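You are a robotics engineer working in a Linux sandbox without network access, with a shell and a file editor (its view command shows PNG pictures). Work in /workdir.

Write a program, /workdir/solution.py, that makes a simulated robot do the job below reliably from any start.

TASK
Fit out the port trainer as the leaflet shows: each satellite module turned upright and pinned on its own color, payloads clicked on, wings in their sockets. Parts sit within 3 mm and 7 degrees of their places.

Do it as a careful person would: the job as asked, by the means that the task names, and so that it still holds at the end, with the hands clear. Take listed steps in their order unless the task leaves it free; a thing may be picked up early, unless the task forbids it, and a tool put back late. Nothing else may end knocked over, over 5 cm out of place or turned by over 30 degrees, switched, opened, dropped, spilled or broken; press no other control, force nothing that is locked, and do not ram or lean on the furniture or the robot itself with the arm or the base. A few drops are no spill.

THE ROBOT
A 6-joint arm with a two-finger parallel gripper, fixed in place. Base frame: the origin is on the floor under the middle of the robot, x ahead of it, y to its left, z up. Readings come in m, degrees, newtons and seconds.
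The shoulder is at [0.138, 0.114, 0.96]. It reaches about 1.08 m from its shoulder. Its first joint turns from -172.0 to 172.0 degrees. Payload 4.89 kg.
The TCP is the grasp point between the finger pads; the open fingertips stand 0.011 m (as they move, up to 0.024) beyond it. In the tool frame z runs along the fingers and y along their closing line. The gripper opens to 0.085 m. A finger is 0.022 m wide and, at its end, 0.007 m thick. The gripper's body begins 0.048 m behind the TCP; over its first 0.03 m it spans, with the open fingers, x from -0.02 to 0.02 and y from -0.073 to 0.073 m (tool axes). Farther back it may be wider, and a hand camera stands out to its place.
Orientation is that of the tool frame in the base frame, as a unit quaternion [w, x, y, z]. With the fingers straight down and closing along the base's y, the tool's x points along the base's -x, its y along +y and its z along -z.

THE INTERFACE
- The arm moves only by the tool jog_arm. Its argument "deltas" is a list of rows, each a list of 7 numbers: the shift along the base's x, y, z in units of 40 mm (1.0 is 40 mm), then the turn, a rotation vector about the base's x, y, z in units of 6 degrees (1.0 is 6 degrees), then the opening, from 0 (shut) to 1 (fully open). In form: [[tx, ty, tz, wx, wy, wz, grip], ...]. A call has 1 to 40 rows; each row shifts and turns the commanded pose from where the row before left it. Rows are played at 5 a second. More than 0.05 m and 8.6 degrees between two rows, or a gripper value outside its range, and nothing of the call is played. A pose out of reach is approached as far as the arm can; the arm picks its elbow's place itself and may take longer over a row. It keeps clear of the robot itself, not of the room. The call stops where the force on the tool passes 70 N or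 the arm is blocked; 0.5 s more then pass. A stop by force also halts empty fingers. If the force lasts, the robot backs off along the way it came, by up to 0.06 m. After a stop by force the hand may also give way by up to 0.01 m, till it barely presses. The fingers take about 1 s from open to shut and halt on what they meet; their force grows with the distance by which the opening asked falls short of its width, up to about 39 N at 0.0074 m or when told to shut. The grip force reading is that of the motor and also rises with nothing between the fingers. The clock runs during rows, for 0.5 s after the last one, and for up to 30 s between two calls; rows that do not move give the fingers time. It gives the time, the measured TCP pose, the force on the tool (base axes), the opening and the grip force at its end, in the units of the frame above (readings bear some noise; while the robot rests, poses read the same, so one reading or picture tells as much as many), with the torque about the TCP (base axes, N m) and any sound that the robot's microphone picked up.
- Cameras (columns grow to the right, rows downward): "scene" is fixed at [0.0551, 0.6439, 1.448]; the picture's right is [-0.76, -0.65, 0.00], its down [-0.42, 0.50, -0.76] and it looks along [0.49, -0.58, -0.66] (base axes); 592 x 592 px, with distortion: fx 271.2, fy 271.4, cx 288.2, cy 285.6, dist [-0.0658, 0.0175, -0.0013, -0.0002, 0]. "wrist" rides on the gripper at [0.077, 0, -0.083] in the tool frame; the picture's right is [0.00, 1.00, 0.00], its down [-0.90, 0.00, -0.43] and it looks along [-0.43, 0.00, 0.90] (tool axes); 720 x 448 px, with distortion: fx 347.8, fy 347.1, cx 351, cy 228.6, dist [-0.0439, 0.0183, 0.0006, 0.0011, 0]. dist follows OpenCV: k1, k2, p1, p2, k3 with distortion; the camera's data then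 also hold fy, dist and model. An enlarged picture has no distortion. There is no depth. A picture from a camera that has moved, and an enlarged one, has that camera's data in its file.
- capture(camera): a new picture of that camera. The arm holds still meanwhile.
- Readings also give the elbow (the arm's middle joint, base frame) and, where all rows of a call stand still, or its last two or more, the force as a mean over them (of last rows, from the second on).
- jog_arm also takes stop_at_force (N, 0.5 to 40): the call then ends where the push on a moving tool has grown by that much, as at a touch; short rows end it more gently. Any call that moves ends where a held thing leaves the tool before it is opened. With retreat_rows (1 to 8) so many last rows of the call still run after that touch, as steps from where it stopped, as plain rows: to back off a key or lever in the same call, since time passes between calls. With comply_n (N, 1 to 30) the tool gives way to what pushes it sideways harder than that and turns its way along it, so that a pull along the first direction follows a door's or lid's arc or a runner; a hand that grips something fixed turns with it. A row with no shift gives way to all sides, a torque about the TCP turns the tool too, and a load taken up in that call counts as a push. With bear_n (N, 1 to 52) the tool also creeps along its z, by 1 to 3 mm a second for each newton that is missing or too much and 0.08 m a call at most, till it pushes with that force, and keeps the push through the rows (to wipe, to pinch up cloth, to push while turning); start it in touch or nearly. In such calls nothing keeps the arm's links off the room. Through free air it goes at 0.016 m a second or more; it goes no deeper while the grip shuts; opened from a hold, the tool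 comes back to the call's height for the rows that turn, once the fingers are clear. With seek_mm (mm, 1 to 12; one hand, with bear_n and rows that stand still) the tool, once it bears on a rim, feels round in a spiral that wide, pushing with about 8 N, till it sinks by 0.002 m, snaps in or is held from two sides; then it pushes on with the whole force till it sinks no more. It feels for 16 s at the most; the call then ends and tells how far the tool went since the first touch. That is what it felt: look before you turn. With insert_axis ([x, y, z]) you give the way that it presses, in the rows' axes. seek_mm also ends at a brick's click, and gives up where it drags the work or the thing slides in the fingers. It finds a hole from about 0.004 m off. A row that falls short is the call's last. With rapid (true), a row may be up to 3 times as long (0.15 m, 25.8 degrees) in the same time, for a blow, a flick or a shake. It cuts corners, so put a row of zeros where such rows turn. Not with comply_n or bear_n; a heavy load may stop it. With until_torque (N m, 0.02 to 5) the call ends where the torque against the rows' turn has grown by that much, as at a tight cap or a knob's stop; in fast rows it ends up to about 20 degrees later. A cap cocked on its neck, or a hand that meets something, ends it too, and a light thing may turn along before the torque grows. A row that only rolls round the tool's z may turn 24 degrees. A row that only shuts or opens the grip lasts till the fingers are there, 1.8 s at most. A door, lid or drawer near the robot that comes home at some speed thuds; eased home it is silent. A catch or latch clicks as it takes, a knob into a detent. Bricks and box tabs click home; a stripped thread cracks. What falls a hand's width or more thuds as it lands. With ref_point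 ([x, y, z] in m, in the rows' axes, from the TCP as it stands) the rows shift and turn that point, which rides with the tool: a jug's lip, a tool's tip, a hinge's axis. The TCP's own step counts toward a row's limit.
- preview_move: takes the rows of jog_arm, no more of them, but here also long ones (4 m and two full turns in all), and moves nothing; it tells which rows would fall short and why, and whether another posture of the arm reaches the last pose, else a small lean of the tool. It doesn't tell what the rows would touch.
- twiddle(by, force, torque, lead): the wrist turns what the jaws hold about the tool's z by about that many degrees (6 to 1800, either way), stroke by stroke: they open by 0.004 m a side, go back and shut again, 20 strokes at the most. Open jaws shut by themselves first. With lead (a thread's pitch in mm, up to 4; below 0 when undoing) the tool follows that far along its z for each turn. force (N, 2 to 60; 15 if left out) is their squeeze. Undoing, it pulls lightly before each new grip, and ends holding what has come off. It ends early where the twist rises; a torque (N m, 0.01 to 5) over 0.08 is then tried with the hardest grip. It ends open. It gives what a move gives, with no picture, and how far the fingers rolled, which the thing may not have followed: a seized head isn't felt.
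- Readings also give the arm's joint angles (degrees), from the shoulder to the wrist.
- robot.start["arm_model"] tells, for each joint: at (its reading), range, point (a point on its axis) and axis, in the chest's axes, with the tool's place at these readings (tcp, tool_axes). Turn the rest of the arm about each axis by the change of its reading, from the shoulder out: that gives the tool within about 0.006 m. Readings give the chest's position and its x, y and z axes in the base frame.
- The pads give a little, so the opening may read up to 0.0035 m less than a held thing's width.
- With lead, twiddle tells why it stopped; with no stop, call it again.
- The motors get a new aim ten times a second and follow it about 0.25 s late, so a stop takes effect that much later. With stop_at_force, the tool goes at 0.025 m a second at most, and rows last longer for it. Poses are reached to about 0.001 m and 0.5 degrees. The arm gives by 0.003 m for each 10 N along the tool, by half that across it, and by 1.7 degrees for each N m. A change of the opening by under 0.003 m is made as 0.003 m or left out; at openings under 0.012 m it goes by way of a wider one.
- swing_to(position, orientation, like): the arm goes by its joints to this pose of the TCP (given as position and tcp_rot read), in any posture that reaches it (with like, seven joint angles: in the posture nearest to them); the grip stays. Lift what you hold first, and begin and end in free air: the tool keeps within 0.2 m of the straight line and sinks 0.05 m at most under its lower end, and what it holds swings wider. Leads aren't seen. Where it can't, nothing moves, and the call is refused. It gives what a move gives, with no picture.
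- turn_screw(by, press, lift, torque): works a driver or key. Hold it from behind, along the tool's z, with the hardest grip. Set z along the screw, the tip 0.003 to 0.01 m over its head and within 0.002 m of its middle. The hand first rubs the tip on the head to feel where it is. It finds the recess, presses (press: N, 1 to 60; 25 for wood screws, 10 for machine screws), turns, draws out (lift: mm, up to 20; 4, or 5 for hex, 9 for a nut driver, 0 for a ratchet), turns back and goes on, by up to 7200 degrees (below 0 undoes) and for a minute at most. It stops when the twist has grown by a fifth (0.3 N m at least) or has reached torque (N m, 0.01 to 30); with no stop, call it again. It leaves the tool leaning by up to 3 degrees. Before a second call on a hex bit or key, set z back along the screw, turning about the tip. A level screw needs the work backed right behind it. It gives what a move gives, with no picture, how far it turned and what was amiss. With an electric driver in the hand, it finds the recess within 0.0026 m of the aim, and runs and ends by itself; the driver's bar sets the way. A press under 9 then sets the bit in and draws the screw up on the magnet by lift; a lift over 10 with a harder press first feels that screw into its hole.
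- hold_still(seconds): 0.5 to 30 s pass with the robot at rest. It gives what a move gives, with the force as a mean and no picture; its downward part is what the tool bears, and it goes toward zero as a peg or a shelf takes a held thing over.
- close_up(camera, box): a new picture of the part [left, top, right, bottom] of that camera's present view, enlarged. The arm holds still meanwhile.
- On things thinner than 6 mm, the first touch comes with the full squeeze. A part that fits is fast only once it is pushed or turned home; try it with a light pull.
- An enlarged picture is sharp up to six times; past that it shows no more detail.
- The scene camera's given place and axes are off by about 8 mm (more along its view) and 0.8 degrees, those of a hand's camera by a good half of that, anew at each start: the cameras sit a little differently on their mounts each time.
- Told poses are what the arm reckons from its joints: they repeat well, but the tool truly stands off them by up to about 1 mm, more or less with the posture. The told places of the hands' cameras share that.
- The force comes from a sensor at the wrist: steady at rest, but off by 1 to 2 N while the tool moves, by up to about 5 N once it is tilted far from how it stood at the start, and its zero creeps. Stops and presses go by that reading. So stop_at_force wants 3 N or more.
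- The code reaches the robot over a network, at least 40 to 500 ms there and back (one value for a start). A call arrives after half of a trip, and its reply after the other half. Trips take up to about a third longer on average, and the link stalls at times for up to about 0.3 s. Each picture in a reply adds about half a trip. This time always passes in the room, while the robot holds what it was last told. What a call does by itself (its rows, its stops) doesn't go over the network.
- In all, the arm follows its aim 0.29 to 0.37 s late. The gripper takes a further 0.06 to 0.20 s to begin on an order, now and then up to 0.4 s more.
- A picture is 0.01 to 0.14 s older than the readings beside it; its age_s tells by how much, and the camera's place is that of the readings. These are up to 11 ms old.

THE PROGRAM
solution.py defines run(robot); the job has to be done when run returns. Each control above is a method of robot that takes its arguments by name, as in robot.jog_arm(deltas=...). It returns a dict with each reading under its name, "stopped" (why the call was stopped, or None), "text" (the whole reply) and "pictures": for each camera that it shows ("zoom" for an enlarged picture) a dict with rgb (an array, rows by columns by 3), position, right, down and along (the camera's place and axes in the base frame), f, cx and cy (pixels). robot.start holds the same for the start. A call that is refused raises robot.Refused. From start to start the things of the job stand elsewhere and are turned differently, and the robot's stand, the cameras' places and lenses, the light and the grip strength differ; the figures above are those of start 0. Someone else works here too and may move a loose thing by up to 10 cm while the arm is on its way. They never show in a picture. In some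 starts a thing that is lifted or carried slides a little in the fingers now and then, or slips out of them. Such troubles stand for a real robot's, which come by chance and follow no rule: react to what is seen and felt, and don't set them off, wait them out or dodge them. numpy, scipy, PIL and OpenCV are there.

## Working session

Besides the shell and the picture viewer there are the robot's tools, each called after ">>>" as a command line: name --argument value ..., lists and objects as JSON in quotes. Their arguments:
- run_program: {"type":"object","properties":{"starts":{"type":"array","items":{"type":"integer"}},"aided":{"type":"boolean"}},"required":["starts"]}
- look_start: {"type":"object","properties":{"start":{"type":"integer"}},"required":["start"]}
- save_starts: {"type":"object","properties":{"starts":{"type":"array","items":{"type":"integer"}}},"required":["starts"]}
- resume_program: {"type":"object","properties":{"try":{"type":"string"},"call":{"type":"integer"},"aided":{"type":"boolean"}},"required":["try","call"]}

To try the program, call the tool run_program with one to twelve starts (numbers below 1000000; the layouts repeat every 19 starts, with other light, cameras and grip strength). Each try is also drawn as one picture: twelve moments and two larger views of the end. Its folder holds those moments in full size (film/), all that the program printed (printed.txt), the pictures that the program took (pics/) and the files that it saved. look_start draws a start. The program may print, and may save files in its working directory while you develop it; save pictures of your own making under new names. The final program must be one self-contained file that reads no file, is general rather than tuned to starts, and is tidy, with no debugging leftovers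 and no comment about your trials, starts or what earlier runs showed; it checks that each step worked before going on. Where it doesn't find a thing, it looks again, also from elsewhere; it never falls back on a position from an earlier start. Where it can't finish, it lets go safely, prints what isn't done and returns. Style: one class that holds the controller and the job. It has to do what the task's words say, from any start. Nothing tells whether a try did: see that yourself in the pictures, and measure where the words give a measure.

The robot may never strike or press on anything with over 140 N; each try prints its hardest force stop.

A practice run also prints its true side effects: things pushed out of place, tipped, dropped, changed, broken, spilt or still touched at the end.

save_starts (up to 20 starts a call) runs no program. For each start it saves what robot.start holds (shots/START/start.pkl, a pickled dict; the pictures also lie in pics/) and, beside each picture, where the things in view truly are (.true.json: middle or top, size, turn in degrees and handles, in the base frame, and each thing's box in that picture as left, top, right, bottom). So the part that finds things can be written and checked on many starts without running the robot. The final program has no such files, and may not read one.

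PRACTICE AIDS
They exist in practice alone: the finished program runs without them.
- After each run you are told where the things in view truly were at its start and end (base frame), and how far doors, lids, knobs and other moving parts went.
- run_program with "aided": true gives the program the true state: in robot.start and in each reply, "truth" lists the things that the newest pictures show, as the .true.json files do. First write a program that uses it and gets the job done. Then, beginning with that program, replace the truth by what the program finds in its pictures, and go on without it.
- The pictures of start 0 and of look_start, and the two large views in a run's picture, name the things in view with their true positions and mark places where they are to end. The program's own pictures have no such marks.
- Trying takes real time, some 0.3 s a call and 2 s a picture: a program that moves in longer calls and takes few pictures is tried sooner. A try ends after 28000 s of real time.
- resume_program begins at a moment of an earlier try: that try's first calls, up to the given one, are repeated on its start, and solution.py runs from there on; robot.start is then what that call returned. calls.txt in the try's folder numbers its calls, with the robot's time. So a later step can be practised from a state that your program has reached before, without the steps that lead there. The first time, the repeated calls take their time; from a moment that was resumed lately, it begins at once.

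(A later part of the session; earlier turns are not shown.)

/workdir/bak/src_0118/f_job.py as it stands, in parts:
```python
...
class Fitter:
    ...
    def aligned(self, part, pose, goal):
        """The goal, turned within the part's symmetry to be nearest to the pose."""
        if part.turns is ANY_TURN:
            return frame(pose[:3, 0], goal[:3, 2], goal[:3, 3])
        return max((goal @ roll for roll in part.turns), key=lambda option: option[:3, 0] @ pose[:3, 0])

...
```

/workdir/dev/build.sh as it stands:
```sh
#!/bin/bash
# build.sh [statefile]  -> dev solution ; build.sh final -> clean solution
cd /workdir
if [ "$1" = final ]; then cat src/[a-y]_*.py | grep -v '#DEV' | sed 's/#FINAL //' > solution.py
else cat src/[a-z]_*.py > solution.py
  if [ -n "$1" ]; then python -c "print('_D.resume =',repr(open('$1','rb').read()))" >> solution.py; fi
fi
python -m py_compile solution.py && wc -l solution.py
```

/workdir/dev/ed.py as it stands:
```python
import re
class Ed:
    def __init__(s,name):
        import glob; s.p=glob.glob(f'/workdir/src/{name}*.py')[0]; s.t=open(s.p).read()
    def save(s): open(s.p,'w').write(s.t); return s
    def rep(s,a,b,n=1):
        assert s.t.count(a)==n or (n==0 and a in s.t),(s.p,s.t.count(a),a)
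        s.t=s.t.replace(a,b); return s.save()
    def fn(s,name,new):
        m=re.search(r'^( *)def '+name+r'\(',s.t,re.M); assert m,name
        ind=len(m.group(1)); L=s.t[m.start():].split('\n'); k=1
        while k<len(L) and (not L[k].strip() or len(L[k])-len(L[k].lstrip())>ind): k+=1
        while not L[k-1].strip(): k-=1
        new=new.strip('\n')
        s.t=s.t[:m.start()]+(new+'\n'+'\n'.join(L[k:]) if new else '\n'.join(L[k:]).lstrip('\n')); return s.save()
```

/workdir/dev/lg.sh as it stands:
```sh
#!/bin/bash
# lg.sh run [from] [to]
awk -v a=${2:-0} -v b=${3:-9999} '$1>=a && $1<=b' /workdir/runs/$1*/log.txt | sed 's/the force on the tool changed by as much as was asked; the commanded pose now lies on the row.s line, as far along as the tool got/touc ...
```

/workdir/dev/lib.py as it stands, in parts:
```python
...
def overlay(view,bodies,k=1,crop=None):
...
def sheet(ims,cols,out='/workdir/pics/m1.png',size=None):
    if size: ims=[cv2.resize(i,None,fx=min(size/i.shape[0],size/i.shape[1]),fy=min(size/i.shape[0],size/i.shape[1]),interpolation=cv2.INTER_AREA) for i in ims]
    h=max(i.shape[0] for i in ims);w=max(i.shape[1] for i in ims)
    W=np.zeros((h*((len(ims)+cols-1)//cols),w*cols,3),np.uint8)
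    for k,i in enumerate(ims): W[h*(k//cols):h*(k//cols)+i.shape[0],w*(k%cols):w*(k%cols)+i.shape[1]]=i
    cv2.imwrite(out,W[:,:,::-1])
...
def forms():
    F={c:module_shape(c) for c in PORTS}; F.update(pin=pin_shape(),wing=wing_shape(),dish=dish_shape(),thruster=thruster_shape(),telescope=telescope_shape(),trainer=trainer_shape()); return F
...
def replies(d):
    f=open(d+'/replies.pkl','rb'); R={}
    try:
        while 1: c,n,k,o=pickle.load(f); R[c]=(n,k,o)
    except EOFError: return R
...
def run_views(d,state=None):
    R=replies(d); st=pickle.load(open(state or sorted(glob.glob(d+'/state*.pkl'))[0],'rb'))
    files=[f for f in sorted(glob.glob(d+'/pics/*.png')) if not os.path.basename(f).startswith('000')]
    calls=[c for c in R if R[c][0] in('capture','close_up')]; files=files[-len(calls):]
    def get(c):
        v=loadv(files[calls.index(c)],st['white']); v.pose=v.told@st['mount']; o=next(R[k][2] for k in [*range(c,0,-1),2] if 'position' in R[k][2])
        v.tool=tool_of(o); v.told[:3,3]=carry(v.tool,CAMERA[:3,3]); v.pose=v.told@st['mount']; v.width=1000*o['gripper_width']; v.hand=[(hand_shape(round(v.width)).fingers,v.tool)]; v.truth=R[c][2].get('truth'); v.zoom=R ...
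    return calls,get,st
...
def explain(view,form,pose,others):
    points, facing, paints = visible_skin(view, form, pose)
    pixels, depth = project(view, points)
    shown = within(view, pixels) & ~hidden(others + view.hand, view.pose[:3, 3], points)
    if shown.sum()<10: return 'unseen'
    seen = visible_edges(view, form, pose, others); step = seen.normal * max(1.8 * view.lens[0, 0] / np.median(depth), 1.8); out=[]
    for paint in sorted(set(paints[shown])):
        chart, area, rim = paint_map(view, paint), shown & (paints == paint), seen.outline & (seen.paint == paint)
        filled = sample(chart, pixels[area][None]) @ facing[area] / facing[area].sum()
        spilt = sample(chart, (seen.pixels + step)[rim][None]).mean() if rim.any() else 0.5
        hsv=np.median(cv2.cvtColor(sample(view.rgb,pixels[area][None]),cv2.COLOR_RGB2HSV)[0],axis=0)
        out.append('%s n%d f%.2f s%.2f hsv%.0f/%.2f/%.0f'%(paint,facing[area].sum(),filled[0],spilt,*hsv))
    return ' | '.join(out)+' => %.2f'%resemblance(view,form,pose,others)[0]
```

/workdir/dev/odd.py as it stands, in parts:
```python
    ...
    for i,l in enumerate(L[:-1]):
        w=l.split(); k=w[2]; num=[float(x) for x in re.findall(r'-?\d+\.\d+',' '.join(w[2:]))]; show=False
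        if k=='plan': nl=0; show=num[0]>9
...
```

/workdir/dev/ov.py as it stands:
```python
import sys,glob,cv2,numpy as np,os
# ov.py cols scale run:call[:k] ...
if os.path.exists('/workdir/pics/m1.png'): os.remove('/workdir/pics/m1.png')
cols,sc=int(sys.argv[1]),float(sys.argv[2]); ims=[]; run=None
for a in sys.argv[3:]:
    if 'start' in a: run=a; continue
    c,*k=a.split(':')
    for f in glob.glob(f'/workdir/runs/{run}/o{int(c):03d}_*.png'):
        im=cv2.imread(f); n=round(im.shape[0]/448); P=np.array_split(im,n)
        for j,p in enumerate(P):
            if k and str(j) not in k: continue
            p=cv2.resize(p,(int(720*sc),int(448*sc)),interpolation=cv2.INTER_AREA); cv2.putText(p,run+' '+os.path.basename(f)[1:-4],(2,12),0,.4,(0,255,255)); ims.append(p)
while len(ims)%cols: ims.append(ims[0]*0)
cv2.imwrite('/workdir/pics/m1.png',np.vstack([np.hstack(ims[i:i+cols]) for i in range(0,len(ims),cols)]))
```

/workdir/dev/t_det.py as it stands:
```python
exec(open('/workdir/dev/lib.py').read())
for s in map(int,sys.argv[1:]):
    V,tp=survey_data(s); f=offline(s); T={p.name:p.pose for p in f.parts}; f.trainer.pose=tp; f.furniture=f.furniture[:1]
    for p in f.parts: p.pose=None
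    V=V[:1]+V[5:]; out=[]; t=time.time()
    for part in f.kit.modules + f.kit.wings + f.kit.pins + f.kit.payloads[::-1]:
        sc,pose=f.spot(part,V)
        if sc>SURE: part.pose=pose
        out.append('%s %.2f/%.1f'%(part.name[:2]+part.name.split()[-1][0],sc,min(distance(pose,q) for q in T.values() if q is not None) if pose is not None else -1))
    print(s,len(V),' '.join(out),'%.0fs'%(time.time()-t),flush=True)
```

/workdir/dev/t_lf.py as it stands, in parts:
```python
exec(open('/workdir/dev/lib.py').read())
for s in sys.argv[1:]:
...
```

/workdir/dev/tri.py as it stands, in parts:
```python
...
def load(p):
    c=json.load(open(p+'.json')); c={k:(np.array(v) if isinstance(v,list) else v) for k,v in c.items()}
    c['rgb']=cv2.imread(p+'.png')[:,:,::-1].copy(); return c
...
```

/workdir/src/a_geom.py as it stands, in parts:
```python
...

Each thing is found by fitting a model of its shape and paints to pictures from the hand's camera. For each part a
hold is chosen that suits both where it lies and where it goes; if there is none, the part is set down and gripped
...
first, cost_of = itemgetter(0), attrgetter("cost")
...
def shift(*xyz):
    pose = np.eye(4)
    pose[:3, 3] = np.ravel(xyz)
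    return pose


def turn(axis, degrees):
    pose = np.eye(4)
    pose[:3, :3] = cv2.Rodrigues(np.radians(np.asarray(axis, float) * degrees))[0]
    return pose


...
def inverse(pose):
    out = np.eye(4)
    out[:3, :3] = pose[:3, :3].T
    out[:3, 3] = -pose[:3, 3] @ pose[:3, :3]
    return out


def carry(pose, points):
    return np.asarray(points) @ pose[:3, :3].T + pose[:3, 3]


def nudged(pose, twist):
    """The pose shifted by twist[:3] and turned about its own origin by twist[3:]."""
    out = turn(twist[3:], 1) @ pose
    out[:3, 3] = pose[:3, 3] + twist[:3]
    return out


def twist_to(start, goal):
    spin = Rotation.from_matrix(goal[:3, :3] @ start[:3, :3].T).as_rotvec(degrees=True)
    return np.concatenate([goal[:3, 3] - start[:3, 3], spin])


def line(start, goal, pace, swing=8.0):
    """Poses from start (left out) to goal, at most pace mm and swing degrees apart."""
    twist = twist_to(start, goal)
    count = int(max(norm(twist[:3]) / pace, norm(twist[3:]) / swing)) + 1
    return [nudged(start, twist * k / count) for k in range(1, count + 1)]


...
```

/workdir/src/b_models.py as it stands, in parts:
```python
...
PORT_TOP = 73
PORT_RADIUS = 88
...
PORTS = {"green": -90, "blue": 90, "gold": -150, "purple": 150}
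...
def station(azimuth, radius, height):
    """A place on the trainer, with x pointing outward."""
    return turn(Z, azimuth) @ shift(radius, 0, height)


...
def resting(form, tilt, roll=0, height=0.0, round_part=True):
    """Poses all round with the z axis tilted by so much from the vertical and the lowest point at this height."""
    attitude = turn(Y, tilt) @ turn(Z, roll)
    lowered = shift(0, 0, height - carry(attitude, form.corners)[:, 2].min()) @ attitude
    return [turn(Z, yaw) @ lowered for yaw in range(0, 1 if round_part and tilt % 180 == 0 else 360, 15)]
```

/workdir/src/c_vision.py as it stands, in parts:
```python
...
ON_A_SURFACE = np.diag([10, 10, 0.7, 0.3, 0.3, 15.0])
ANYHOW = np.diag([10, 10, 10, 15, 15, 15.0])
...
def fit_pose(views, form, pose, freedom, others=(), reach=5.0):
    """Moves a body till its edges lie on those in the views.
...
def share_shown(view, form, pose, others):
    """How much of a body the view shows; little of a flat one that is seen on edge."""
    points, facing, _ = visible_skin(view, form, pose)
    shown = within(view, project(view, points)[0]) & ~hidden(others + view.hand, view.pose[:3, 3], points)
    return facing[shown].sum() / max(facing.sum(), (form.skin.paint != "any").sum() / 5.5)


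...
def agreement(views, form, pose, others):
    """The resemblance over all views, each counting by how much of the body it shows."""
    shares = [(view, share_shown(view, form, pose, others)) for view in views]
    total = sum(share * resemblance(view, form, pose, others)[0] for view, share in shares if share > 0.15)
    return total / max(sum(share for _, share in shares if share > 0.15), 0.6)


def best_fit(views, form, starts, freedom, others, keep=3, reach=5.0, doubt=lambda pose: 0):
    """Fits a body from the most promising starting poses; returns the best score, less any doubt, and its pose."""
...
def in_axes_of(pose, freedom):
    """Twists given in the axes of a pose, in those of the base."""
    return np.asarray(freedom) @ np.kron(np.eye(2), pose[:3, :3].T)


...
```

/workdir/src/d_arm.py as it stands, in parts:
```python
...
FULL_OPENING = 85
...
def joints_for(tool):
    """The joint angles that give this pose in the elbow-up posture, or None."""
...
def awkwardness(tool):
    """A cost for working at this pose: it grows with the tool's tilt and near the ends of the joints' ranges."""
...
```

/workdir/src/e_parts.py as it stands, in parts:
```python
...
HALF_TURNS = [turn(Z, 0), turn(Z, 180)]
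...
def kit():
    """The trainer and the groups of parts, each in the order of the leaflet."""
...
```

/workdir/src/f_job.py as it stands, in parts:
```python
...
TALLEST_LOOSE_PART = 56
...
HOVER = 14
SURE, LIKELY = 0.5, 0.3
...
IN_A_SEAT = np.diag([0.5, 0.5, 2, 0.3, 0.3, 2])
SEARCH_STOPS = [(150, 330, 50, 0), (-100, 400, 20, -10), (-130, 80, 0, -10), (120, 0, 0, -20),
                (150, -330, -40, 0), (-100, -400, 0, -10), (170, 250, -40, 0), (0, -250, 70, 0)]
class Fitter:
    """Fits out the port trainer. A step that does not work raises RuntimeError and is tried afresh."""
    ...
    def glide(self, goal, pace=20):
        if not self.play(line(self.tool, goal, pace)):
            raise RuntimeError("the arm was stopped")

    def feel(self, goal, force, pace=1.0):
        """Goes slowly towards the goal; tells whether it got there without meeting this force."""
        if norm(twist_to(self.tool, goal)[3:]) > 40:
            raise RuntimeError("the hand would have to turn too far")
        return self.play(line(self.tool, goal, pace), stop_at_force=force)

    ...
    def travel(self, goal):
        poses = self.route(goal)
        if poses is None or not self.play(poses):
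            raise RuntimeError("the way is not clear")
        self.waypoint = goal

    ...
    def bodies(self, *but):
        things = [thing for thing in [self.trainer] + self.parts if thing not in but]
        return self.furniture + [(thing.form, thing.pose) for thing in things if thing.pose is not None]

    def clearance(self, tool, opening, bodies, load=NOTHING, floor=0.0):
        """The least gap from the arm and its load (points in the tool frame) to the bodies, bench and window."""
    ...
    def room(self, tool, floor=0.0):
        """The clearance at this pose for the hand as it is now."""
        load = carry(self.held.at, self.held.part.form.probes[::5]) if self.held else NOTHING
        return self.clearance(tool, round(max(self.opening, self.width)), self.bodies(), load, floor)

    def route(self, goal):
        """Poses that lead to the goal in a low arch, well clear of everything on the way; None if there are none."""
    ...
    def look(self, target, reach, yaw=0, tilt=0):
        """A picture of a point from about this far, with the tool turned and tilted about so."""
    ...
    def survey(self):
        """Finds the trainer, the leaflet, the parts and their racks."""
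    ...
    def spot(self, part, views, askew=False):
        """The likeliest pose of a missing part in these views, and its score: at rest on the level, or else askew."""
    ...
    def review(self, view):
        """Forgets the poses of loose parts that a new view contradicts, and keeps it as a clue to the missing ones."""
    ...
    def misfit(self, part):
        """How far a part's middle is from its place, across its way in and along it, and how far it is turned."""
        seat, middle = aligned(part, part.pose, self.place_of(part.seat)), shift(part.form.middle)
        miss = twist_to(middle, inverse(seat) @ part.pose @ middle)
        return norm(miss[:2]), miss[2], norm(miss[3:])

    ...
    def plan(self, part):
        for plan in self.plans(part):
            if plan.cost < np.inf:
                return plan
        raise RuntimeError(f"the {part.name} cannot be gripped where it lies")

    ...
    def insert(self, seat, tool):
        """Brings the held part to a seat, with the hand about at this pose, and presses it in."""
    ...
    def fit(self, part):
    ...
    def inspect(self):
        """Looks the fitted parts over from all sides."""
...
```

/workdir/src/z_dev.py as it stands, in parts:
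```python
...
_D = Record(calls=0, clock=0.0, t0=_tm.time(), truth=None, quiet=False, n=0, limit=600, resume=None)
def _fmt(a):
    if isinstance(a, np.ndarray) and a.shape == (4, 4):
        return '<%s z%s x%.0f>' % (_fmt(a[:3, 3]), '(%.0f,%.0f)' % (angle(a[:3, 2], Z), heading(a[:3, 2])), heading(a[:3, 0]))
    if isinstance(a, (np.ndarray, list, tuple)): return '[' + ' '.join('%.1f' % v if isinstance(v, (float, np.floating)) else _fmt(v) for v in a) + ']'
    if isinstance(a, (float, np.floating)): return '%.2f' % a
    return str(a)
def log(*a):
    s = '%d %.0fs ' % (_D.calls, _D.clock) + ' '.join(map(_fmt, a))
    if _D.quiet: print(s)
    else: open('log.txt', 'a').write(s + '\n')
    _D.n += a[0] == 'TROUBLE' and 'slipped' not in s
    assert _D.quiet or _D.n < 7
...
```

```bash
cd /workdir; python dev/odd.py 014 | cut -c1-125 | awk '/^==/{n=0} n++<14'; cat runs/014_start22/log.txt; tail -4 runs/014_start22/calls.txt | cut -c1-200; grep -n "blue module" runs/014_start25/log.txt | cut -c1-160
```

```text
== 014_start17 ['269', '688s']
   85 load again 0.44 -0.4 0.1 0 0.1 -0.3 0.2
== 014_start18 ['309', '815s']
   54 TROUBLE the fingers missed the blue module
   63 study blue module .8 <651 550 757 z(90,173)> .0 <744 238 838 z(0,0)> .8 <651 550 757 z(90,173)>
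== 014_start19 ['267', '646s']
== 014_start20 ['300', '751s']
   3 trainer 0.62 737.0 203.1 740
   172 plan purple pin 9.15 lean 120 16 0 -35.8 30 112.8 138.6 82.4 -33.1 -37.9 49.4 76.0 92.9 112.7 -31.2
   193 load again 0.62 -1.1 -0.3 1.6 0.1 -8.9 -0.1
   223 check telescope 0.36 0.8 0.4 0.1
   241 pick dish 0.04 4.1 -1.7 0 0 0 -1.9 <586.0 163.3 739.7 z(0,41) x-1>
   241 not clear
   248 study dish .9 <595 112 739 z(0,137)> .0 <744 287 862 z(0,0)> .9 <595 112 739 z(1,138)>
   300 check right wing 0.48 0.3 0.1 0.3
   300 check telescope 0.47 0.5 0.5 0.1
== 014_start22 ['3', '9s']
== 014_start23 ['296', '727s']
   27 TROUBLE the fingers missed the green module
   35 study green module .8 <811 571 756 z(90,11)> .0 <745 13 838 z(0,0)> .8 <811 571 756 z(90,11)>
   44 load again 0.82 1.8 0.1 5.7 0.1 -4.1 0
   72 load again 0.45 -16.0 -0.1 18.3 -0.3 -0.2 1.0
   267 load left wing 0.79 0.2 0 4.1 0.4 0.1 0.1 49.90
   287 check right wing 0.48 0.5 -0.2 0.3
== 014_start24 ['280', '669s']
== 014_start25 ['478', '1058s']
   19 spot telescope 0.39 <528.7 -423.3 740.2 z(0,31) x5>
   25 study telescope .5 <529 -423 740 z(0,98)> .0 <659 77 757 z(90,26)> .5 <529 -423 740 z(0,99)> .5 <529 -423 740 z(0,102)>
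   59 TROUBLE the blue module slipped out of the fingers
   63 review purple module 0.16 4.68
   67 study blue module .3 <625 -180 760 z(90,138)> .1 <645 -260 852 z(0,9)> .7 <627 -178 767 z(91,137)>
   70 not clear
   77 study purple module .8 <696 -152 757 z(90,28)> .1 <568 -306 837 z(0,-91)> .8 <696 -152 757 z(90,28)>
   115 load again 0.48 1.1 -0.6 6.4 0.4 -0.8 0.1
   172 pick telescope 0.49 -0.1 -0.3 0.3 -0.1 0 0 <528.9 -423.7 740.7 z(0,104) x7>
   217 load again 0.37 -0.2 0.4 0.4 0 0.3 0
   269 host 0.21 1.2 0 0.3 0 0 0
   272 load again 0.58 -0.1 -0.1 0.1 0 0 0
   272 host 0.21 1.0 0 -0.2 0 0 0
== 014_start28 ['291', '780s']
== 014_start31 ['290', '748s']
   19 spot telescope 0.52 <847.5 -322.3 740.2 z(0,-56) x3>
   100 pick purple module 0.50 0.8 0.1 -0.1 -0.1 0 -0.2 <626.2 314.3 757.2 z(90,90) x-86>
== 014_start33 ['328', '826s']
   292 plan right wing 9.95 lean -45 50 12 -23.5 58.8 58.6 69.7 85.2 4.3 -36.0 56.5 79.0 173.9 64.4 -28.5
== 014_start37 ['296', '768s']
   73 load again 0.68 -0.2 -0.1 -0.1 0.4 0 0
3 9s trainer 0.67 [691.8 196.9 740.0]
11 30.8 s capture
12 38.8 s jog_arm
13 39.0 s capture
14 42.0 s jog_arm
4:19 47s spot blue module 0.85 <[492.1 39.3 757.7] z(90,166) x-146>
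29:40 135s plan blue module 6.65 lean 90 50.50 0 [-12.7 18.9 134.4 153.1 90.2 1.3] [-10.1 30.5 112.8 143.3 90.0 -100.1]
30:42 145s pick blue module 0.88 [-0.0 0.1 0.1 -0.0 0.1 -0.4] <[492.1 39.4 757.8] z(90,166) x-151>
33:48 159s load blue module 0.88 [-0.1 -0.2 0.3 -0.2 0.2 -0.0] 50.00
35:52 167s plan blue module 2.53 lean -30 50.50 16 [-31.1 42.0 103.8 104.0 42.1 39.7] [-25.9 31.6 105.7 151.4 116.7 60.8]
36:54 176s pick blue module 0.97 [0.7 -1.1 -0.6 -0.1 0.0 0.4] <[625.9 34.7 757.0] z(90,-90) x79>
40:59 190s TROUBLE the blue module slipped out of the fingers
42:67 204s study blue module [[0.3 <[625.1 -180.4 760.8] z(90,138) x54>] [0.1 <[645.2 -260.6 852.7] z(0,9) x89>]] [[0.7 <[627.9 -178.0 767.7] z(91,137) x46>]]
43:67 204s plan blue module 5.13 lean -45 50.50 16 [-39.1 49.9 134.0 235.2 70.7 -153.1] [-20.7 35.8 107.9 163.2 131.4 61.9]
44:70 216s pick blue module 0.67 [-0.9 -0.1 0.6 0.2 -0.1 -1.1] <[627.0 -178.1 768.2] z(91,136) x45>
47:77 235s plan blue module 4.89 lean -45 50.50 16 [-38.8 49.9 134.1 235.7 71.6 -152.0] [-20.7 35.8 107.9 163.2 131.4 61.9]
48:80 245s pick blue module 0.68 [-0.6 -0.2 0.5 0.2 -0.1 0.3] <[626.4 -178.3 768.7] z(90,136) x46>
51:86 263s load blue module 0.53 [-0.8 -0.1 0.3 -0.3 -1.2 0.3] 50.00
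58:92 277s check blue module 0.58 [0.8 0.1 0.6]
```

```bash
cd /workdir && W=130 dev/lg.sh 014_start25 80 93;  grep -n "blue pin" runs/014_start25/log.txt | cut -c1-100; python - <<'E'
exec(open('/workdir/dev/lib.py').read())
R=replies('/workdir/runs/014_start25'); last=None
for c in R:
    for t in R[c][2].get('truth') or []:
        if isinstance(t,dict) and 'blue sat' in t['name'] and R[c][0]!='jog_arm':
            v=(t['centre'],t['yaw'])
            if v!=last and c>78: print(c,v)
            last=v
E
python dev/ov.py 2 0.8 014_start25 80 86 92 269
```

```text
80 245s pick blue module 0.68 [-0.6 -0.2 0.5 0.2 -0.1 0.3] <[626.4 -178.3 768.7] z(90,136) x46>
82 251s reached [-0.3 0.4 -0.5 0 0 -0.2]
83 253s width 50.00
86 263s load blue module 0.53 [-0.8 -0.1 0.3 -0.3 -1.2 0.3] 50.00
86 263s load again 0.53 [-0.8 -0.1 0.3 -0.3 -1.2 0.3]
86 263s host 0.62 [-0.1 0.2 0.1 0 0 0]
87 268s   gap 20 6 20.18
88 271s   gap 10 8 9.98
89 274s    reply stopped in row 13: touch [] [1.1 -1.1 1.2]
89 274s   gap -10.00 12 0.28
92 277s check blue module 0.58 [0.8 0.1 0.6]
92 277s plan gold module 2.95 lean -30 50.50 16 [-8.7 56.9 135.3 240.7 131.5 -149.5] [-61.7 29.3 104.3 132.7 60.0 -91.9]
10:19 47s spot blue pin 0.69 <[491.6 -652.5 750.4] z(120,179) x-1>
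96:145 401s plan blue pin 2.93 lean 100 16 43 [-73.0 49.4 80.7 136.5 71.0 -71.1] [-35.6 31.4 98.0 12
97:148 409s pick blue pin 0.72 [-0.0 0.4 -0.3 0.0 0.1 0.2] <[491.6 -652.1 750.1] z(120,179) x-1>
100:154 427s load blue pin 0.72 [-0.6 -0.0 -0.3 0.1 0.4 -0.2] 15.90
101:156 429s load blue pin 0.72 [-0.1 0.6 0.0 -0.1 -0.2 0.2] 15.90
108:169 455s check blue pin 0.98 [0.3 0.1 0.1]
86 ([0.645, -0.263, 0.872], -180.0)
92 ([0.646, -0.262, 0.842], 180.0)
169 ([0.65, -0.266, 0.844], -160.0)
272 ([0.65, -0.267, 0.844], -160.0)
275 ([0.65, -0.266, 0.844], -160.0)
400 ([0.65, -0.266, 0.844], -159.0)
403 ([0.65, -0.266, 0.844], -160.0)
406 ([0.65, -0.266, 0.844], -159.0)
```

View /workdir/pics/m1.png

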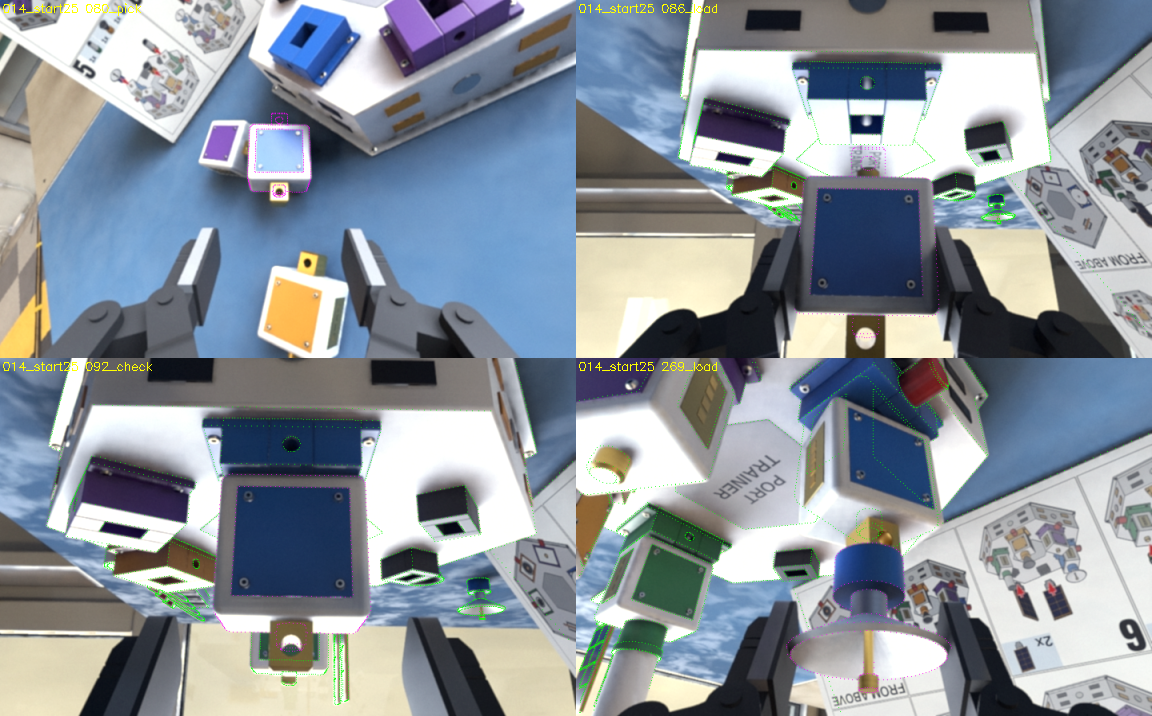

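```bash
cd /workdir && export OMP_NUM_THREADS=1 OPENBLAS_NUM_THREADS=1 && cat > dev/replay.py <<'E'
exec(open('/workdir/dev/lib.py').read())
class Replay:
    """Plays a run's replies back to the Fitter"""
    Refused=KeyError
    def __init__(s,d):
        s.R=replies(d); s.c=0; s.files=[f for f in sorted(glob.glob(d+'/pics/*.png')) if not os.path.basename(f).startswith('000')]
        s.calls=[c for c in s.R if s.R[c][0] in('capture','close_up')]
        n=int(d.split('start')[-1]); p=f'/workdir/shots/{n}/start.pkl'
        s.start=pickle.load(open(p if os.path.exists(p) else f'/workdir/shots/{n%19}/start.pkl','rb'))
        s.start['pictures']={k:s.pic(f'{d}/pics/000_{k}.png') for k in('scene','wrist')}
    def pic(s,p):
        c=json.load(open(p[:-4]+'.json')); c['rgb']=cv2.imread(p)[:,:,::-1].copy(); return c
    def __getattr__(s,name):
        def call(**k):
            s.c+=1; _D.calls=s.c; n,_,o=s.R[s.c]; assert n==name,(s.c,n,name); o=dict(o)
            if s.c in s.calls: o['pictures']={'wrist' if n=='capture' else 'zoom':s.pic(s.files[s.calls.index(s.c)])}
            return o
        return call
E
cat > dev/t_22.py <<'E'
exec(open('/workdir/dev/replay.py').read())
f=Fitter(Replay('/workdir/runs/014_start22'))
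try: f.survey()
except RuntimeError as e: print(e)
print(_fmt(f.trainer.pose),twist_to(np.eye(4),f.mount),_fmt(f.furniture[0][1]),_fmt(f.tool),joints_for(f.tool),joints_for(f.waypoint),f.room(f.tool),[v for k,v in f.robot.R[12][2].items() if 'joint' in k])
E
python dev/t_22.py
```

```text
3 0s trainer 0.67 [691.8 196.9 740.0]
there is no place to look from
<[695.0 200.7 740.0] z(0,0) x-0> [2.19 3.14 4.67 0.33 0.06 0.35] <[938.0 122.2 742.1] z(1,5) x-11> <[618.4 650.6 1044.8] z(180,-180) x-180> None [40.4  62.45  8.12 70.57 90.   40.4 ] -inf [[40.4, 62.9, 0.0, 7.3, 70.1, 89.9, 40.1], [130.0, -210.0]]
```

```bash
cd /workdir && export OMP_NUM_THREADS=1 OPENBLAS_NUM_THREADS=1 && cat > dev/t_flip.py <<'E'
exec(open('/workdir/dev/lib.py').read())
import re
F=forms(); K=kit(); out={}
for d in sum((sorted(glob.glob(f'/workdir/runs/{a}*')) for a in sys.argv[1:]),[]):
    if not glob.glob(d+'/state*'): continue
    calls,get,st=run_views(d); T=[(F['trainer'],st['trainer'])]; L=open(d+'/log.txt').read().split('\n'); lastc=int(L[-2].split()[0])
    for l in L:
        w=l.split()
        if len(w)<5 or w[4]!='module': continue
        c=int(w[0]); form=F[w[3]]; V=None
        if w[2]=='plan': hold=next(h for h in K.modules[0].holds if h.lean==int(w[7]) and h.width==float(w[8]))
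        if w[2]=='pick':
            x=[float(v) for v in re.findall(r'-?\d+\.?\d*',l.split('<')[1])]
            V=[get(c)]; pose=shift(x[:3])@turn(Z,x[4])@turn(Y,x[3]); free=ON_A_SURFACE; k='pick'
        if w[2]=='load':
            V=[get(c)]; x=[float(v) for v in re.findall(r'-?\d+\.\d+',l.split('[')[1])][:6]; k='load'
            if float(w[5])<0.4: continue
            pose=V[0].tool@nudged(inverse(hold.tool),np.array(x)); free=np.eye(6)
        if w[2]=='check':
            V=[get(c)] if c!=lastc else [get(q) for q in calls[-4:]]; pose=st['trainer']@station(PORTS[w[3]],PORT_RADIUS,PORT_TOP+25); free=in_axes_of(pose,IN_A_SEAT); k='check%d'%len(V)
        if V:
            s=[best_fit(V,form,[pose@turn(X,a)],free,T,reach=2)[0] for a in(0,180,90,270)]
            a=[agreement(V,form,pose@turn(X,a),T) for a in(0,180,90,270)]
            out.setdefault(k,[]).append((s[0]/max(s[1:]),a[0]/max(a[1:]),d[-11:].replace('_start','/'),c))
for k,v in out.items():
    print(k,len(v),'median %.2f %.2f'%tuple(np.median([x[:2] for x in v],axis=0)),' '.join('%.2f/%.2f@%s:%d'%x for x in sorted(v)[:7]))
E
(python dev/t_flip.py 013 > /tmp/f1.txt 2>&1 & python dev/t_flip.py 014 > /tmp/f2.txt 2>&1; wait); cat /tmp/f1.txt /tmp/f2.txt
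```

```text
pick 78 median 1.21 1.08 1.14/1.06@013/16:77 1.15/1.07@/013/5:85 1.16/1.07@013/15:22 1.16/1.07@013/11:90 1.16/1.08@/013/8:77 1.17/1.06@013/11:21 1.17/1.08@/013/9:22
load 71 median 1.13 1.05 1.01/1.01@013/12:54 1.04/1.00@013/13:108 1.05/1.01@013/11:40 1.06/1.01@013/14:68 1.07/1.02@/013/8:40 1.07/1.04@013/16:83 1.07/1.01@/013/5:46
check1 48 median 1.21 1.05 1.11/1.00@013/13:114 1.13/1.01@013/11:46 1.14/1.02@/013/7:125 1.15/1.03@/013/5:111 1.15/1.02@/013/5:52 1.16/1.00@013/11:76 1.16/1.01@013/14:97
check4 48 median 1.05 1.00 0.92/0.93@013/14:365 0.93/0.92@/013/7:303 0.93/0.92@/013/5:302 0.93/0.92@013/10:298 0.93/0.92@013/16:292 0.93/0.93@/013/6:267 0.93/0.92@/013/8:279
pick 68 median 1.21 1.08 0.89/0.95@014/25:80 0.93/0.97@014/25:70 1.16/1.08@014/18:94 1.16/1.08@014/33:88 1.16/1.07@014/20:22 1.17/1.06@014/23:50 1.17/1.07@014/31:34
load 63 median 1.14 1.05 0.84/0.95@014/25:86 1.03/0.97@014/28:40 1.04/1.02@014/25:34 1.04/1.01@014/28:94 1.05/1.06@014/23:44 1.06/1.04@014/33:80 1.07/1.02@014/19:40
check1 44 median 1.21 1.06 0.92/0.96@014/25:92 1.11/1.01@014/19:89 1.14/1.03@014/17:91 1.15/1.04@014/24:89 1.15/1.06@014/20:34 1.15/1.03@014/33:46 1.16/1.02@014/28:100
check4 40 median 1.05 1.00 0.92/0.91@014/23:296 0.92/0.91@014/20:300 0.92/0.92@014/18:309 0.92/0.92@014/28:291 0.93/0.92@014/37:296 0.93/0.92@014/31:290 0.93/0.91@014/17:269
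```

```bash
cd /workdir && export OMP_NUM_THREADS=1 OPENBLAS_NUM_THREADS=1 && python - <<'E'
import sys; sys.path.insert(0,'dev')
from ed import Ed
e=Ed('e_')
e.fn('new_part','''
def new_part(name, form, paints, turns, holds, seat, rests, racked=(), after=None, flips=()):
    """Turns are the part's symmetries, and flips the turns that leave it looking nearly the same.

    Rests are its poses on a level surface, and racked those in its rack. After is a part that has to be fitted first.
    """
    return Record(name=name, form=form, paints=paints, turns=turns, flips=flips, holds=holds, seat=seat, rests=rests,
                  racked=list(racked), after=after, pose=None, last_seen=None, clues=[], wariness=1.0,
                  snapped=False, fitted=False, given_up=False)
''')
e.rep('''    return new_part(colour + " module", form, [colour], HALF_TURNS, holds, seat, rests)''',
'''    flips = [turn(X, quarter) for quarter in (90, 180, 270)]
    return new_part(colour + " module", form, [colour], HALF_TURNS, holds, seat, rests, flips=flips)''')
e.rep('''    racked = resting(form, 0, height=6, round_part=False)
    return new_part(name, form, ["navy"], HALF_TURNS, holds, seat, resting(form, 92.9), racked)''',
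'''    racked, flips = resting(form, 0, height=6, round_part=False), [shift(0, 0, 155.8) @ turn(X, 180)]
    return new_part(name, form, ["navy"], HALF_TURNS, holds, seat, resting(form, 92.9), racked, flips=flips)''')
f=Ed('f_')
f.rep('''    def study(self, part, place):''','''    def locked(self, part):
        return any(other.fitted and other.after is part for other in self.parts)

    def right_way_round(self, part, views, score, pose):
        """The score and the pose, or those of a flipped pose that suits the views better."""
        if pose is None or self.locked(part) or part in self.kit.wings and pose[2, 2] > 0.7:
            return score, pose
        rival = best_fit(views, part.form, [pose @ flip for flip in part.flips], ANYHOW, self.bodies(part), reach=2)
        if rival[0] > 0.97 * score: log('NOTE flip', part.name, score, rival[0])  #DEV
        return rival if rival[0] > 1.04 * score else (score, pose)

    def study(self, part, place):''')
f.rep('''        score, pose = max(fits + [(score - 0.05, pose) for score, pose in tilted], key=first)
''','''        fits += [(score - 0.05, pose) for score, pose in tilted]
        score, pose = self.right_way_round(part, views, *max(fits, key=first))
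''')
f.rep('''        pose = aligned(part, part.pose, pose) if score > LIKELY else part.pose
        tool, part.pose = pose @ inverse(part.pose) @ plan.pick, pose
        if score < 0.4 * part.wariness:
''','''        flipped = self.right_way_round(part, [view], score, pose)[1] is not pose
        pose = aligned(part, part.pose, pose) if score > LIKELY else part.pose
        tool, part.pose = pose @ inverse(part.pose) @ plan.pick, pose
        if score < 0.4 * part.wariness or flipped and part.wariness > 0.2:
''')
f.rep('''        score, part.pose = best_fit(views, part.form, [seat, part.pose], in_axes_of(seat, IN_A_SEAT), others, reach=3)
''','''        found = best_fit(views, part.form, [seat, part.pose], in_axes_of(seat, IN_A_SEAT), others, reach=3)
        score, part.pose = self.right_way_round(part, views, *found)
''')
f.rep('''        across, proud, turned = self.misfit(part)
        if not (part.seat.left_out''','''        if self.locked(part):
            part.given_up = True
            return
        across, proud, turned = self.misfit(part)
        if not (part.seat.left_out''')
f.rep('''            for _ in range(3):
                for part in self.parts:
                    self.fit(part)
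                self.inspect()
                if all(part.fitted for part in self.parts):
                    break
''','''            self.fit_all(self.kit.modules)
            self.fit_all(self.parts)
''')
f.rep('''    def run(self):
''','''    def fit_all(self, parts):
        for _ in range(3):
            for part in parts:
                self.fit(part)
            self.inspect()
            if all(part.fitted for part in parts):
                return

    def run(self):
''')
f.rep('''        start, pace = self.tool, 30 if self.held else 42
''','''        start, pace = self.waypoint if joints_for(self.tool) is None else self.tool, 30 if self.held else 42
''')
f.rep("return line(start, a, 25) + [a] + arch[1::2]","return line(self.tool, a, 25) + [a] + arch[1::2]")
f.rep('''            if self.clearance(tool, FULL_OPENING, self.bodies(), floor=TALLEST_LOOSE_PART) > 25 and self.route(tool):
''','''            gap = self.clearance(tool, FULL_OPENING, self.bodies(), floor=TALLEST_LOOSE_PART)
            if gap > 25 and awkwardness(tool) < np.inf and self.route(tool):
''')
E
grep -n "in self.kit" src/f_job.py | cut -c1-120; W=110 dev/lg.sh 014_start23 64 78; python dev/ov.py 3 0.6 014_start23 72 014_start20 223 014_start25 25:0 217 67:02
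```

```text
223:        for part in self.kit.modules + self.kit.wings + self.kit.pins + self.kit.payloads[::-1]:
296:        if pose is None or self.locked(part) or part in self.kit.wings and pose[2, 2] > 0.7:
426:        if part in self.kit.wings:
480:        for blockers in [[]] + [[other] for other in near[:6] if other in self.kit.payloads]:
65 197s pick blue module 0.83 [-0.2 -0.2 -0.5 -0.2 0 0.2] <[597.7 452.5 756.9] z(90,-168) x-49>
67 203s reached [0.5 0.4 0.6 -0.1 -0.3 -0.1]
68 205s width 49.90
72 218s load blue module 0.19 [1.6 -0.2 -1.7 -0.1 2.3 0.2] 49.90
72 218s load again 0.45 [-16.0 -0.1 18.3 -0.3 -0.2 1.0]
72 218s host 0.77 [-0.1 -0.4 -0.2 0.2 0 0]
73 224s   gap 20 6 20.90
74 227s   gap 10 8 9.80
75 230s    reply stopped in row 13: touch [] [0.5 0.4 1.4]
75 230s   gap -10.00 12 0.10
78 234s check blue module 0.55 [0.8 0.1 0.5]
78 234s plan gold module 2.89 lean -30 50.50 16 [36.5 57.7 94.8 178.9 146.1 -120.7] [-16.3 23.9 122.7 168.3 68
```

View /workdir/pics/m1.png

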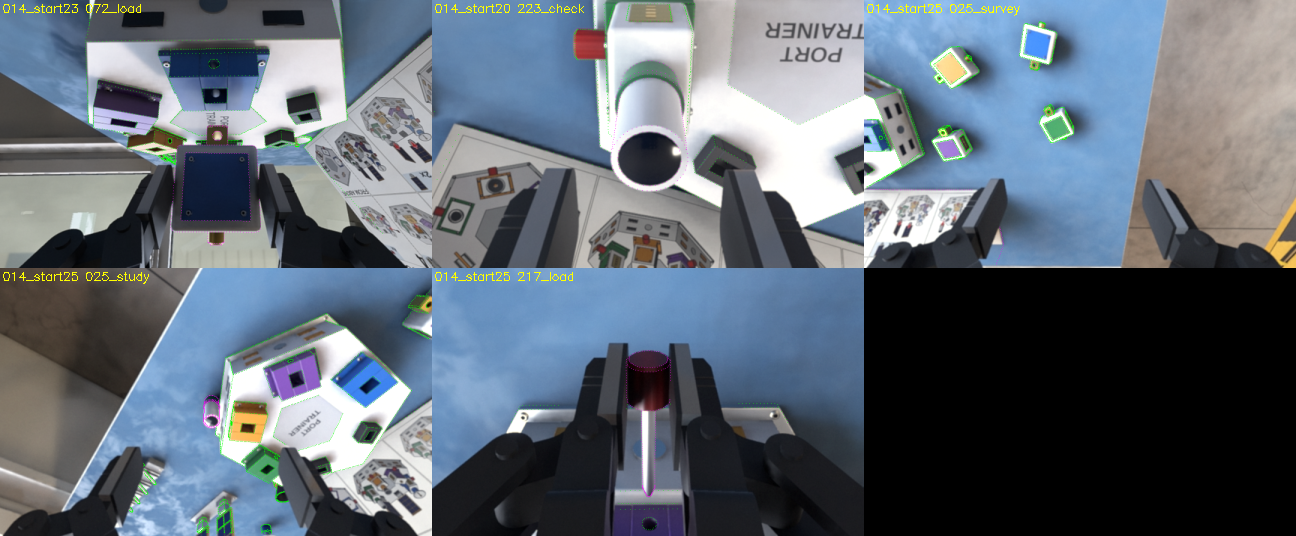

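```bash
cd /workdir && export OMP_NUM_THREADS=1 OPENBLAS_NUM_THREADS=1 && cat > dev/t_tel.py <<'E'
exec(open('/workdir/dev/lib.py').read())
F=forms(); form=F['telescope']; ims=[]
calls,get,st=run_views('/workdir/runs/014_start25'); T=[(F['trainer'],st['trainer'])]; p=shift(529,-423,740)
for c in (3,17,19,21,23,25,172):
    v=get(c); q,m=fit_pose([v],form,p,ON_A_SURFACE,T); print(c,'sh %.2f m %.2f'%(share_shown(v,form,q,T),m),explain(v,form,q,T)); ims.append(overlay(v,[(form,q)],5,25))
calls,get,st=run_views('/workdir/runs/014_start20'); h=st['trainer']@station(-90,88,98); T=[(F['trainer'],st['trainer']),(F['green'],h)]; p=h@shift(0,0,25)
v=get(223); q,m=fit_pose([v],form,p,IN_A_SEAT,T,3); print('m %.2f'%m,explain(v,form,q,T)); ims.append(overlay(v,[(form,q)],1,25))
sheet(ims,8,size=170)
E
python dev/t_tel.py
```

```text
3 sh 0.51 m 0.63 green n32 f0.03 s0.00 hsv200/0.47/76 | white n77 f0.92 s0.40 hsv211/0.13/161 => 0.32
17 sh 0.72 m 0.74 green n47 f0.60 s0.18 hsv170/0.49/120 | white n109 f1.00 s0.52 hsv74/0.03/253 => 0.56
19 sh 0.97 m 0.76 green n79 f0.81 s0.21 hsv158/0.55/123 | white n166 f1.00 s0.60 hsv60/0.01/255 => 0.58
21 sh 0.89 m 0.67 green n60 f0.50 s0.16 hsv183/0.54/54 | white n132 f0.95 s0.39 hsv217/0.13/156 => 0.57
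23 sh 0.21 m 0.76 green n14 f0.01 s0.00 hsv191/0.26/137 | white n30 f1.00 s0.22 hsv56/0.05/232 => 0.37
25 sh 0.87 m 0.78 green n55 f0.74 s0.18 hsv164/0.52/131 | white n133 f0.99 s0.62 hsv60/0.01/255 => 0.54
172 sh 0.98 m 0.83 green n63 f0.81 s0.17 hsv162/0.59/110 | white n148 f0.91 s0.65 hsv188/0.06/247 => 0.53
m 0.84 green n38 f0.67 s0.09 hsv153/0.25/129 | white n103 f1.00 s0.85 hsv220/0.05/211 => 0.41
```

View /workdir/pics/m1.png

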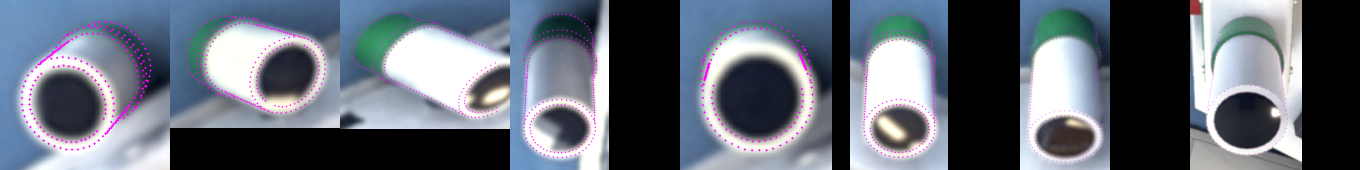

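```bash
cd /workdir && export OMP_NUM_THREADS=1 OPENBLAS_NUM_THREADS=1 && python - <<'E'
import sys; sys.path.insert(0,'dev')
from ed import Ed
Ed('c_').rep('np.median(depth), 1.8)','np.median(depth), 2.6)')
f=Ed('f_')
f.rep('''        if score > 0.42:
            false_alarm = part.last_seen is not None and norm(pose[:3, 3] - part.last_seen) < 5
            part.pose, part.clues, part.wariness = pose, [], part.wariness / 2 if false_alarm else 1.0
''','''        return score, pose
''')
f.rep('"""Looks closely for a missing part at a place, from three sides."""','"""Looks closely for a missing part at a place, from three sides; returns the best score and its pose."""')
f.fn('search','''
    def search(self, part):
        """Looks for a missing part: where pictures hint at it, where it was last, and then all over the bench."""
        stops = [(carry(self.trainer.pose, (x, y, 0)), 420, yaw, tilt) for x, y, yaw, tilt in SEARCH_STOPS]
        places, studied, best = [], [], (LIKELY, None)
        if part.last_seen is not None:
            stops.sort(key=lambda stop: norm(stop[0] - part.last_seen))
            places.append(part.last_seen)
        while best[0] < FAIR:
            hints = sorted((self.spot(part, [view]) for view in part.clues), key=first, reverse=True)
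            places = [carry(pose, part.form.middle) for score, pose in hints if score > LIKELY] + places
            places, part.clues = [place for place in places if all(norm((place - old)[:2]) > 50 for old in studied)], []
            with suppress(RuntimeError):
                if places and len(studied) < 8:
                    studied.append(places[0])
                    best = max(best, self.study(part, places[0]), key=first)
                elif stops:
                    self.review(self.look(*stops.pop(0)))
                else:
                    break
        part.pose, part.clues, part.given_up = best[1], [], best[1] is None
        if not part.given_up and part.last_seen is not None:
            false_alarm = norm(part.pose[:3, 3] - part.last_seen) < 5
            part.wariness = part.wariness / 2 if false_alarm else 1.0
''')
f.rep('SURE, LIKELY = 0.5, 0.3','SURE, FAIR, LIKELY = 0.5, 0.42, 0.3')
f.rep('if score < 0.4 * part.wariness or','if score < FAIR * part.wariness or')
f.rep('(3, 6, 9, 13, 17)','(3, 6, 9, 13, 17, 21, 26)')
f.rep('''        self.travel(shift(out * (seat.depth + HOVER)) @ tool)
''','''        hover = shift(out * (seat.depth + HOVER)) @ tool
        self.travel(shift(out * 15) @ hover)
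        if not self.feel(hover, 6, 5):
            self.glide(shift(out * HOVER) @ self.tool, 5)
''')
E
sed -i 's/np.median(depth), 1.8)/np.median(depth), 2.6)/' dev/lib.py; python dev/t_tel.py | awk '{printf "%s ",$NF}'; echo; (python dev/t_det.py 6 11 14 > /tmp/a.txt 2>&1 & python dev/t_det.py 21 35 38 > /tmp/b.txt 2>&1; wait); cat /tmp/a.txt /tmp/b.txt | cut -c1-220; ls runs/014_start25/state0* | tr '\n' ' '
```

```text
0.33 0.58 0.59 0.57 0.39 0.55 0.53 0.41 
6 5 grm 0.80/2.1 blm 0.89/1.6 gom 0.84/2.2 pum 0.74/2.6 lew 0.81/2.7 riw 0.83/2.8 grp 0.75/2.2 blp 0.74/2.3 gop 0.76/2.3 pup 0.73/2.4 did 0.91/2.9 tht 0.75/2.8 tet 0.57/1.8 52s
11 5 grm 0.87/2.7 blm 0.89/2.6 gom 0.87/1.6 pum 0.83/1.7 lew 0.84/2.1 riw 0.84/1.9 grp 0.74/1.9 blp 0.72/2.0 gop 0.72/1.6 pup 0.71/2.1 did 0.90/2.9 tht 0.73/1.3 tet 0.64/1.5 57s
14 5 grm 0.84/2.4 blm 0.88/1.5 gom 0.76/1.0 pum 0.80/1.7 lew 0.84/1.5 riw 0.84/1.5 grp 0.73/1.5 blp 0.72/1.5 gop 0.72/1.4 pup 0.72/1.6 did 0.95/1.6 tht 0.69/1.6 tet 0.69/1.1 55s
21 5 grm 0.85/0.9 blm 0.89/1.1 gom 0.87/0.7 pum 0.83/0.9 lew 0.84/0.5 riw 0.83/0.9 grp 0.73/0.6 blp 0.72/0.4 gop 0.71/0.5 pup 0.71/0.6 did 0.91/0.5 tht 0.74/0.9 tet 0.71/0.8 51s
35 5 grm 0.68/1.9 blm 0.81/1.1 gom 0.86/0.7 pum 0.75/1.4 lew 0.83/0.9 riw 0.80/1.3 grp 0.77/0.4 blp 0.74/0.2 gop 0.73/0.4 pup 0.73/0.2 did 1.00/0.8 tht 0.63/1.4 tet 0.72/0.6 43s
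38 5 grm 0.84/1.4 blm 0.92/1.6 gom 0.82/1.4 pum 0.79/1.2 lew 0.86/1.6 riw 0.84/1.4 grp 0.77/1.6 blp 0.78/1.7 gop 0.77/1.5 pup 0.76/1.6 did 0.90/1.5 tht 0.72/1.8 tet 0.76/1.7 48s
runs/014_start25/state025.pkl runs/014_start25/state040.pkl runs/014_start25/state052.pkl runs/014_start25/state060.pkl runs/014_start25/state070.pkl runs/014_start25/state092.pkl 
```

```bash
cd /workdir && dev/build.sh runs/014_start25/state092.pkl
```

```text
1694 solution.py
```

>>> resume_program --try "014_start25" --call 92 --aided true

```text
start 25: the program ran to its end; ended at 968 s after 289 calls; force stops 0; side effects: none; picture: runs/015_start25/film.png
truly, at the start (base frame, m): blue satellite module middle [0.496, 0.039, 0.757], turned -104.0 degrees; lock pin middle [0.51, -0.616, 0.761], turned -90.0 degrees; purple satellite module middle [0.681, -0.149, 0.757], turned 103.0 degrees; lock pin middle [0.51, -0.652, 0.761], turned -90.0 degrees; gold satellite module middle [0.533, -0.11, 0.757], turned -148.0 degrees; lock pin middle [0.51, -0.688, 0.761], turned -90.0 degrees; green satellite module middle [0.633, 0.065, 0.757], turned 116.0 degrees; lock pin middle [0.51, -0.724, 0.761], turned -90.0 degrees; solar wing middle [0.7, -0.618, 0.81], turned -90.0 degrees; solar wing middle [0.7, -0.702, 0.81], turned -90.0 degrees; dish antenna middle [0.856, -0.646, 0.762], turned -40.0 degrees; model thruster middle [0.754, -0.497, 0.761], turned -115.0 degrees; model telescope middle [0.529, -0.423, 0.768], turned 139.0 degrees; leaflet middle [0.909, -0.307, 0.873], turned -90.0 degrees
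truly, at the end (base frame, m): blue satellite module middle [0.645, -0.262, 0.834], turned 0.0 degrees; lock pin middle [0.645, -0.447, 0.805], turned 0.0 degrees; purple satellite module middle [0.569, -0.306, 0.834], turned 60.0 degrees; lock pin middle [0.645, -0.253, 0.805], turned 180.0 degrees; gold satellite module middle [0.569, -0.393, 0.834], turned 120.0 degrees; lock pin middle [0.561, -0.398, 0.805], turned -60.0 degrees; green satellite module middle [0.645, -0.438, 0.834], turned 1.0 degrees; lock pin middle [0.561, -0.302, 0.805], turned -120.0 degrees; solar wing middle [0.718, -0.308, 0.861], turned -60.0 degrees; solar wing middle [0.718, -0.392, 0.861], turned -120.0 degrees; dish antenna middle [0.645, -0.262, 0.885], turned -49.0 degrees; model thruster middle [0.569, -0.393, 0.884], turned -110.0 degrees; model telescope middle [0.645, -0.438, 0.891], turned 62.0 degrees; leaflet middle [0.909, -0.307, 0.873], turned -90.0 degrees
All parts are fitted.
```

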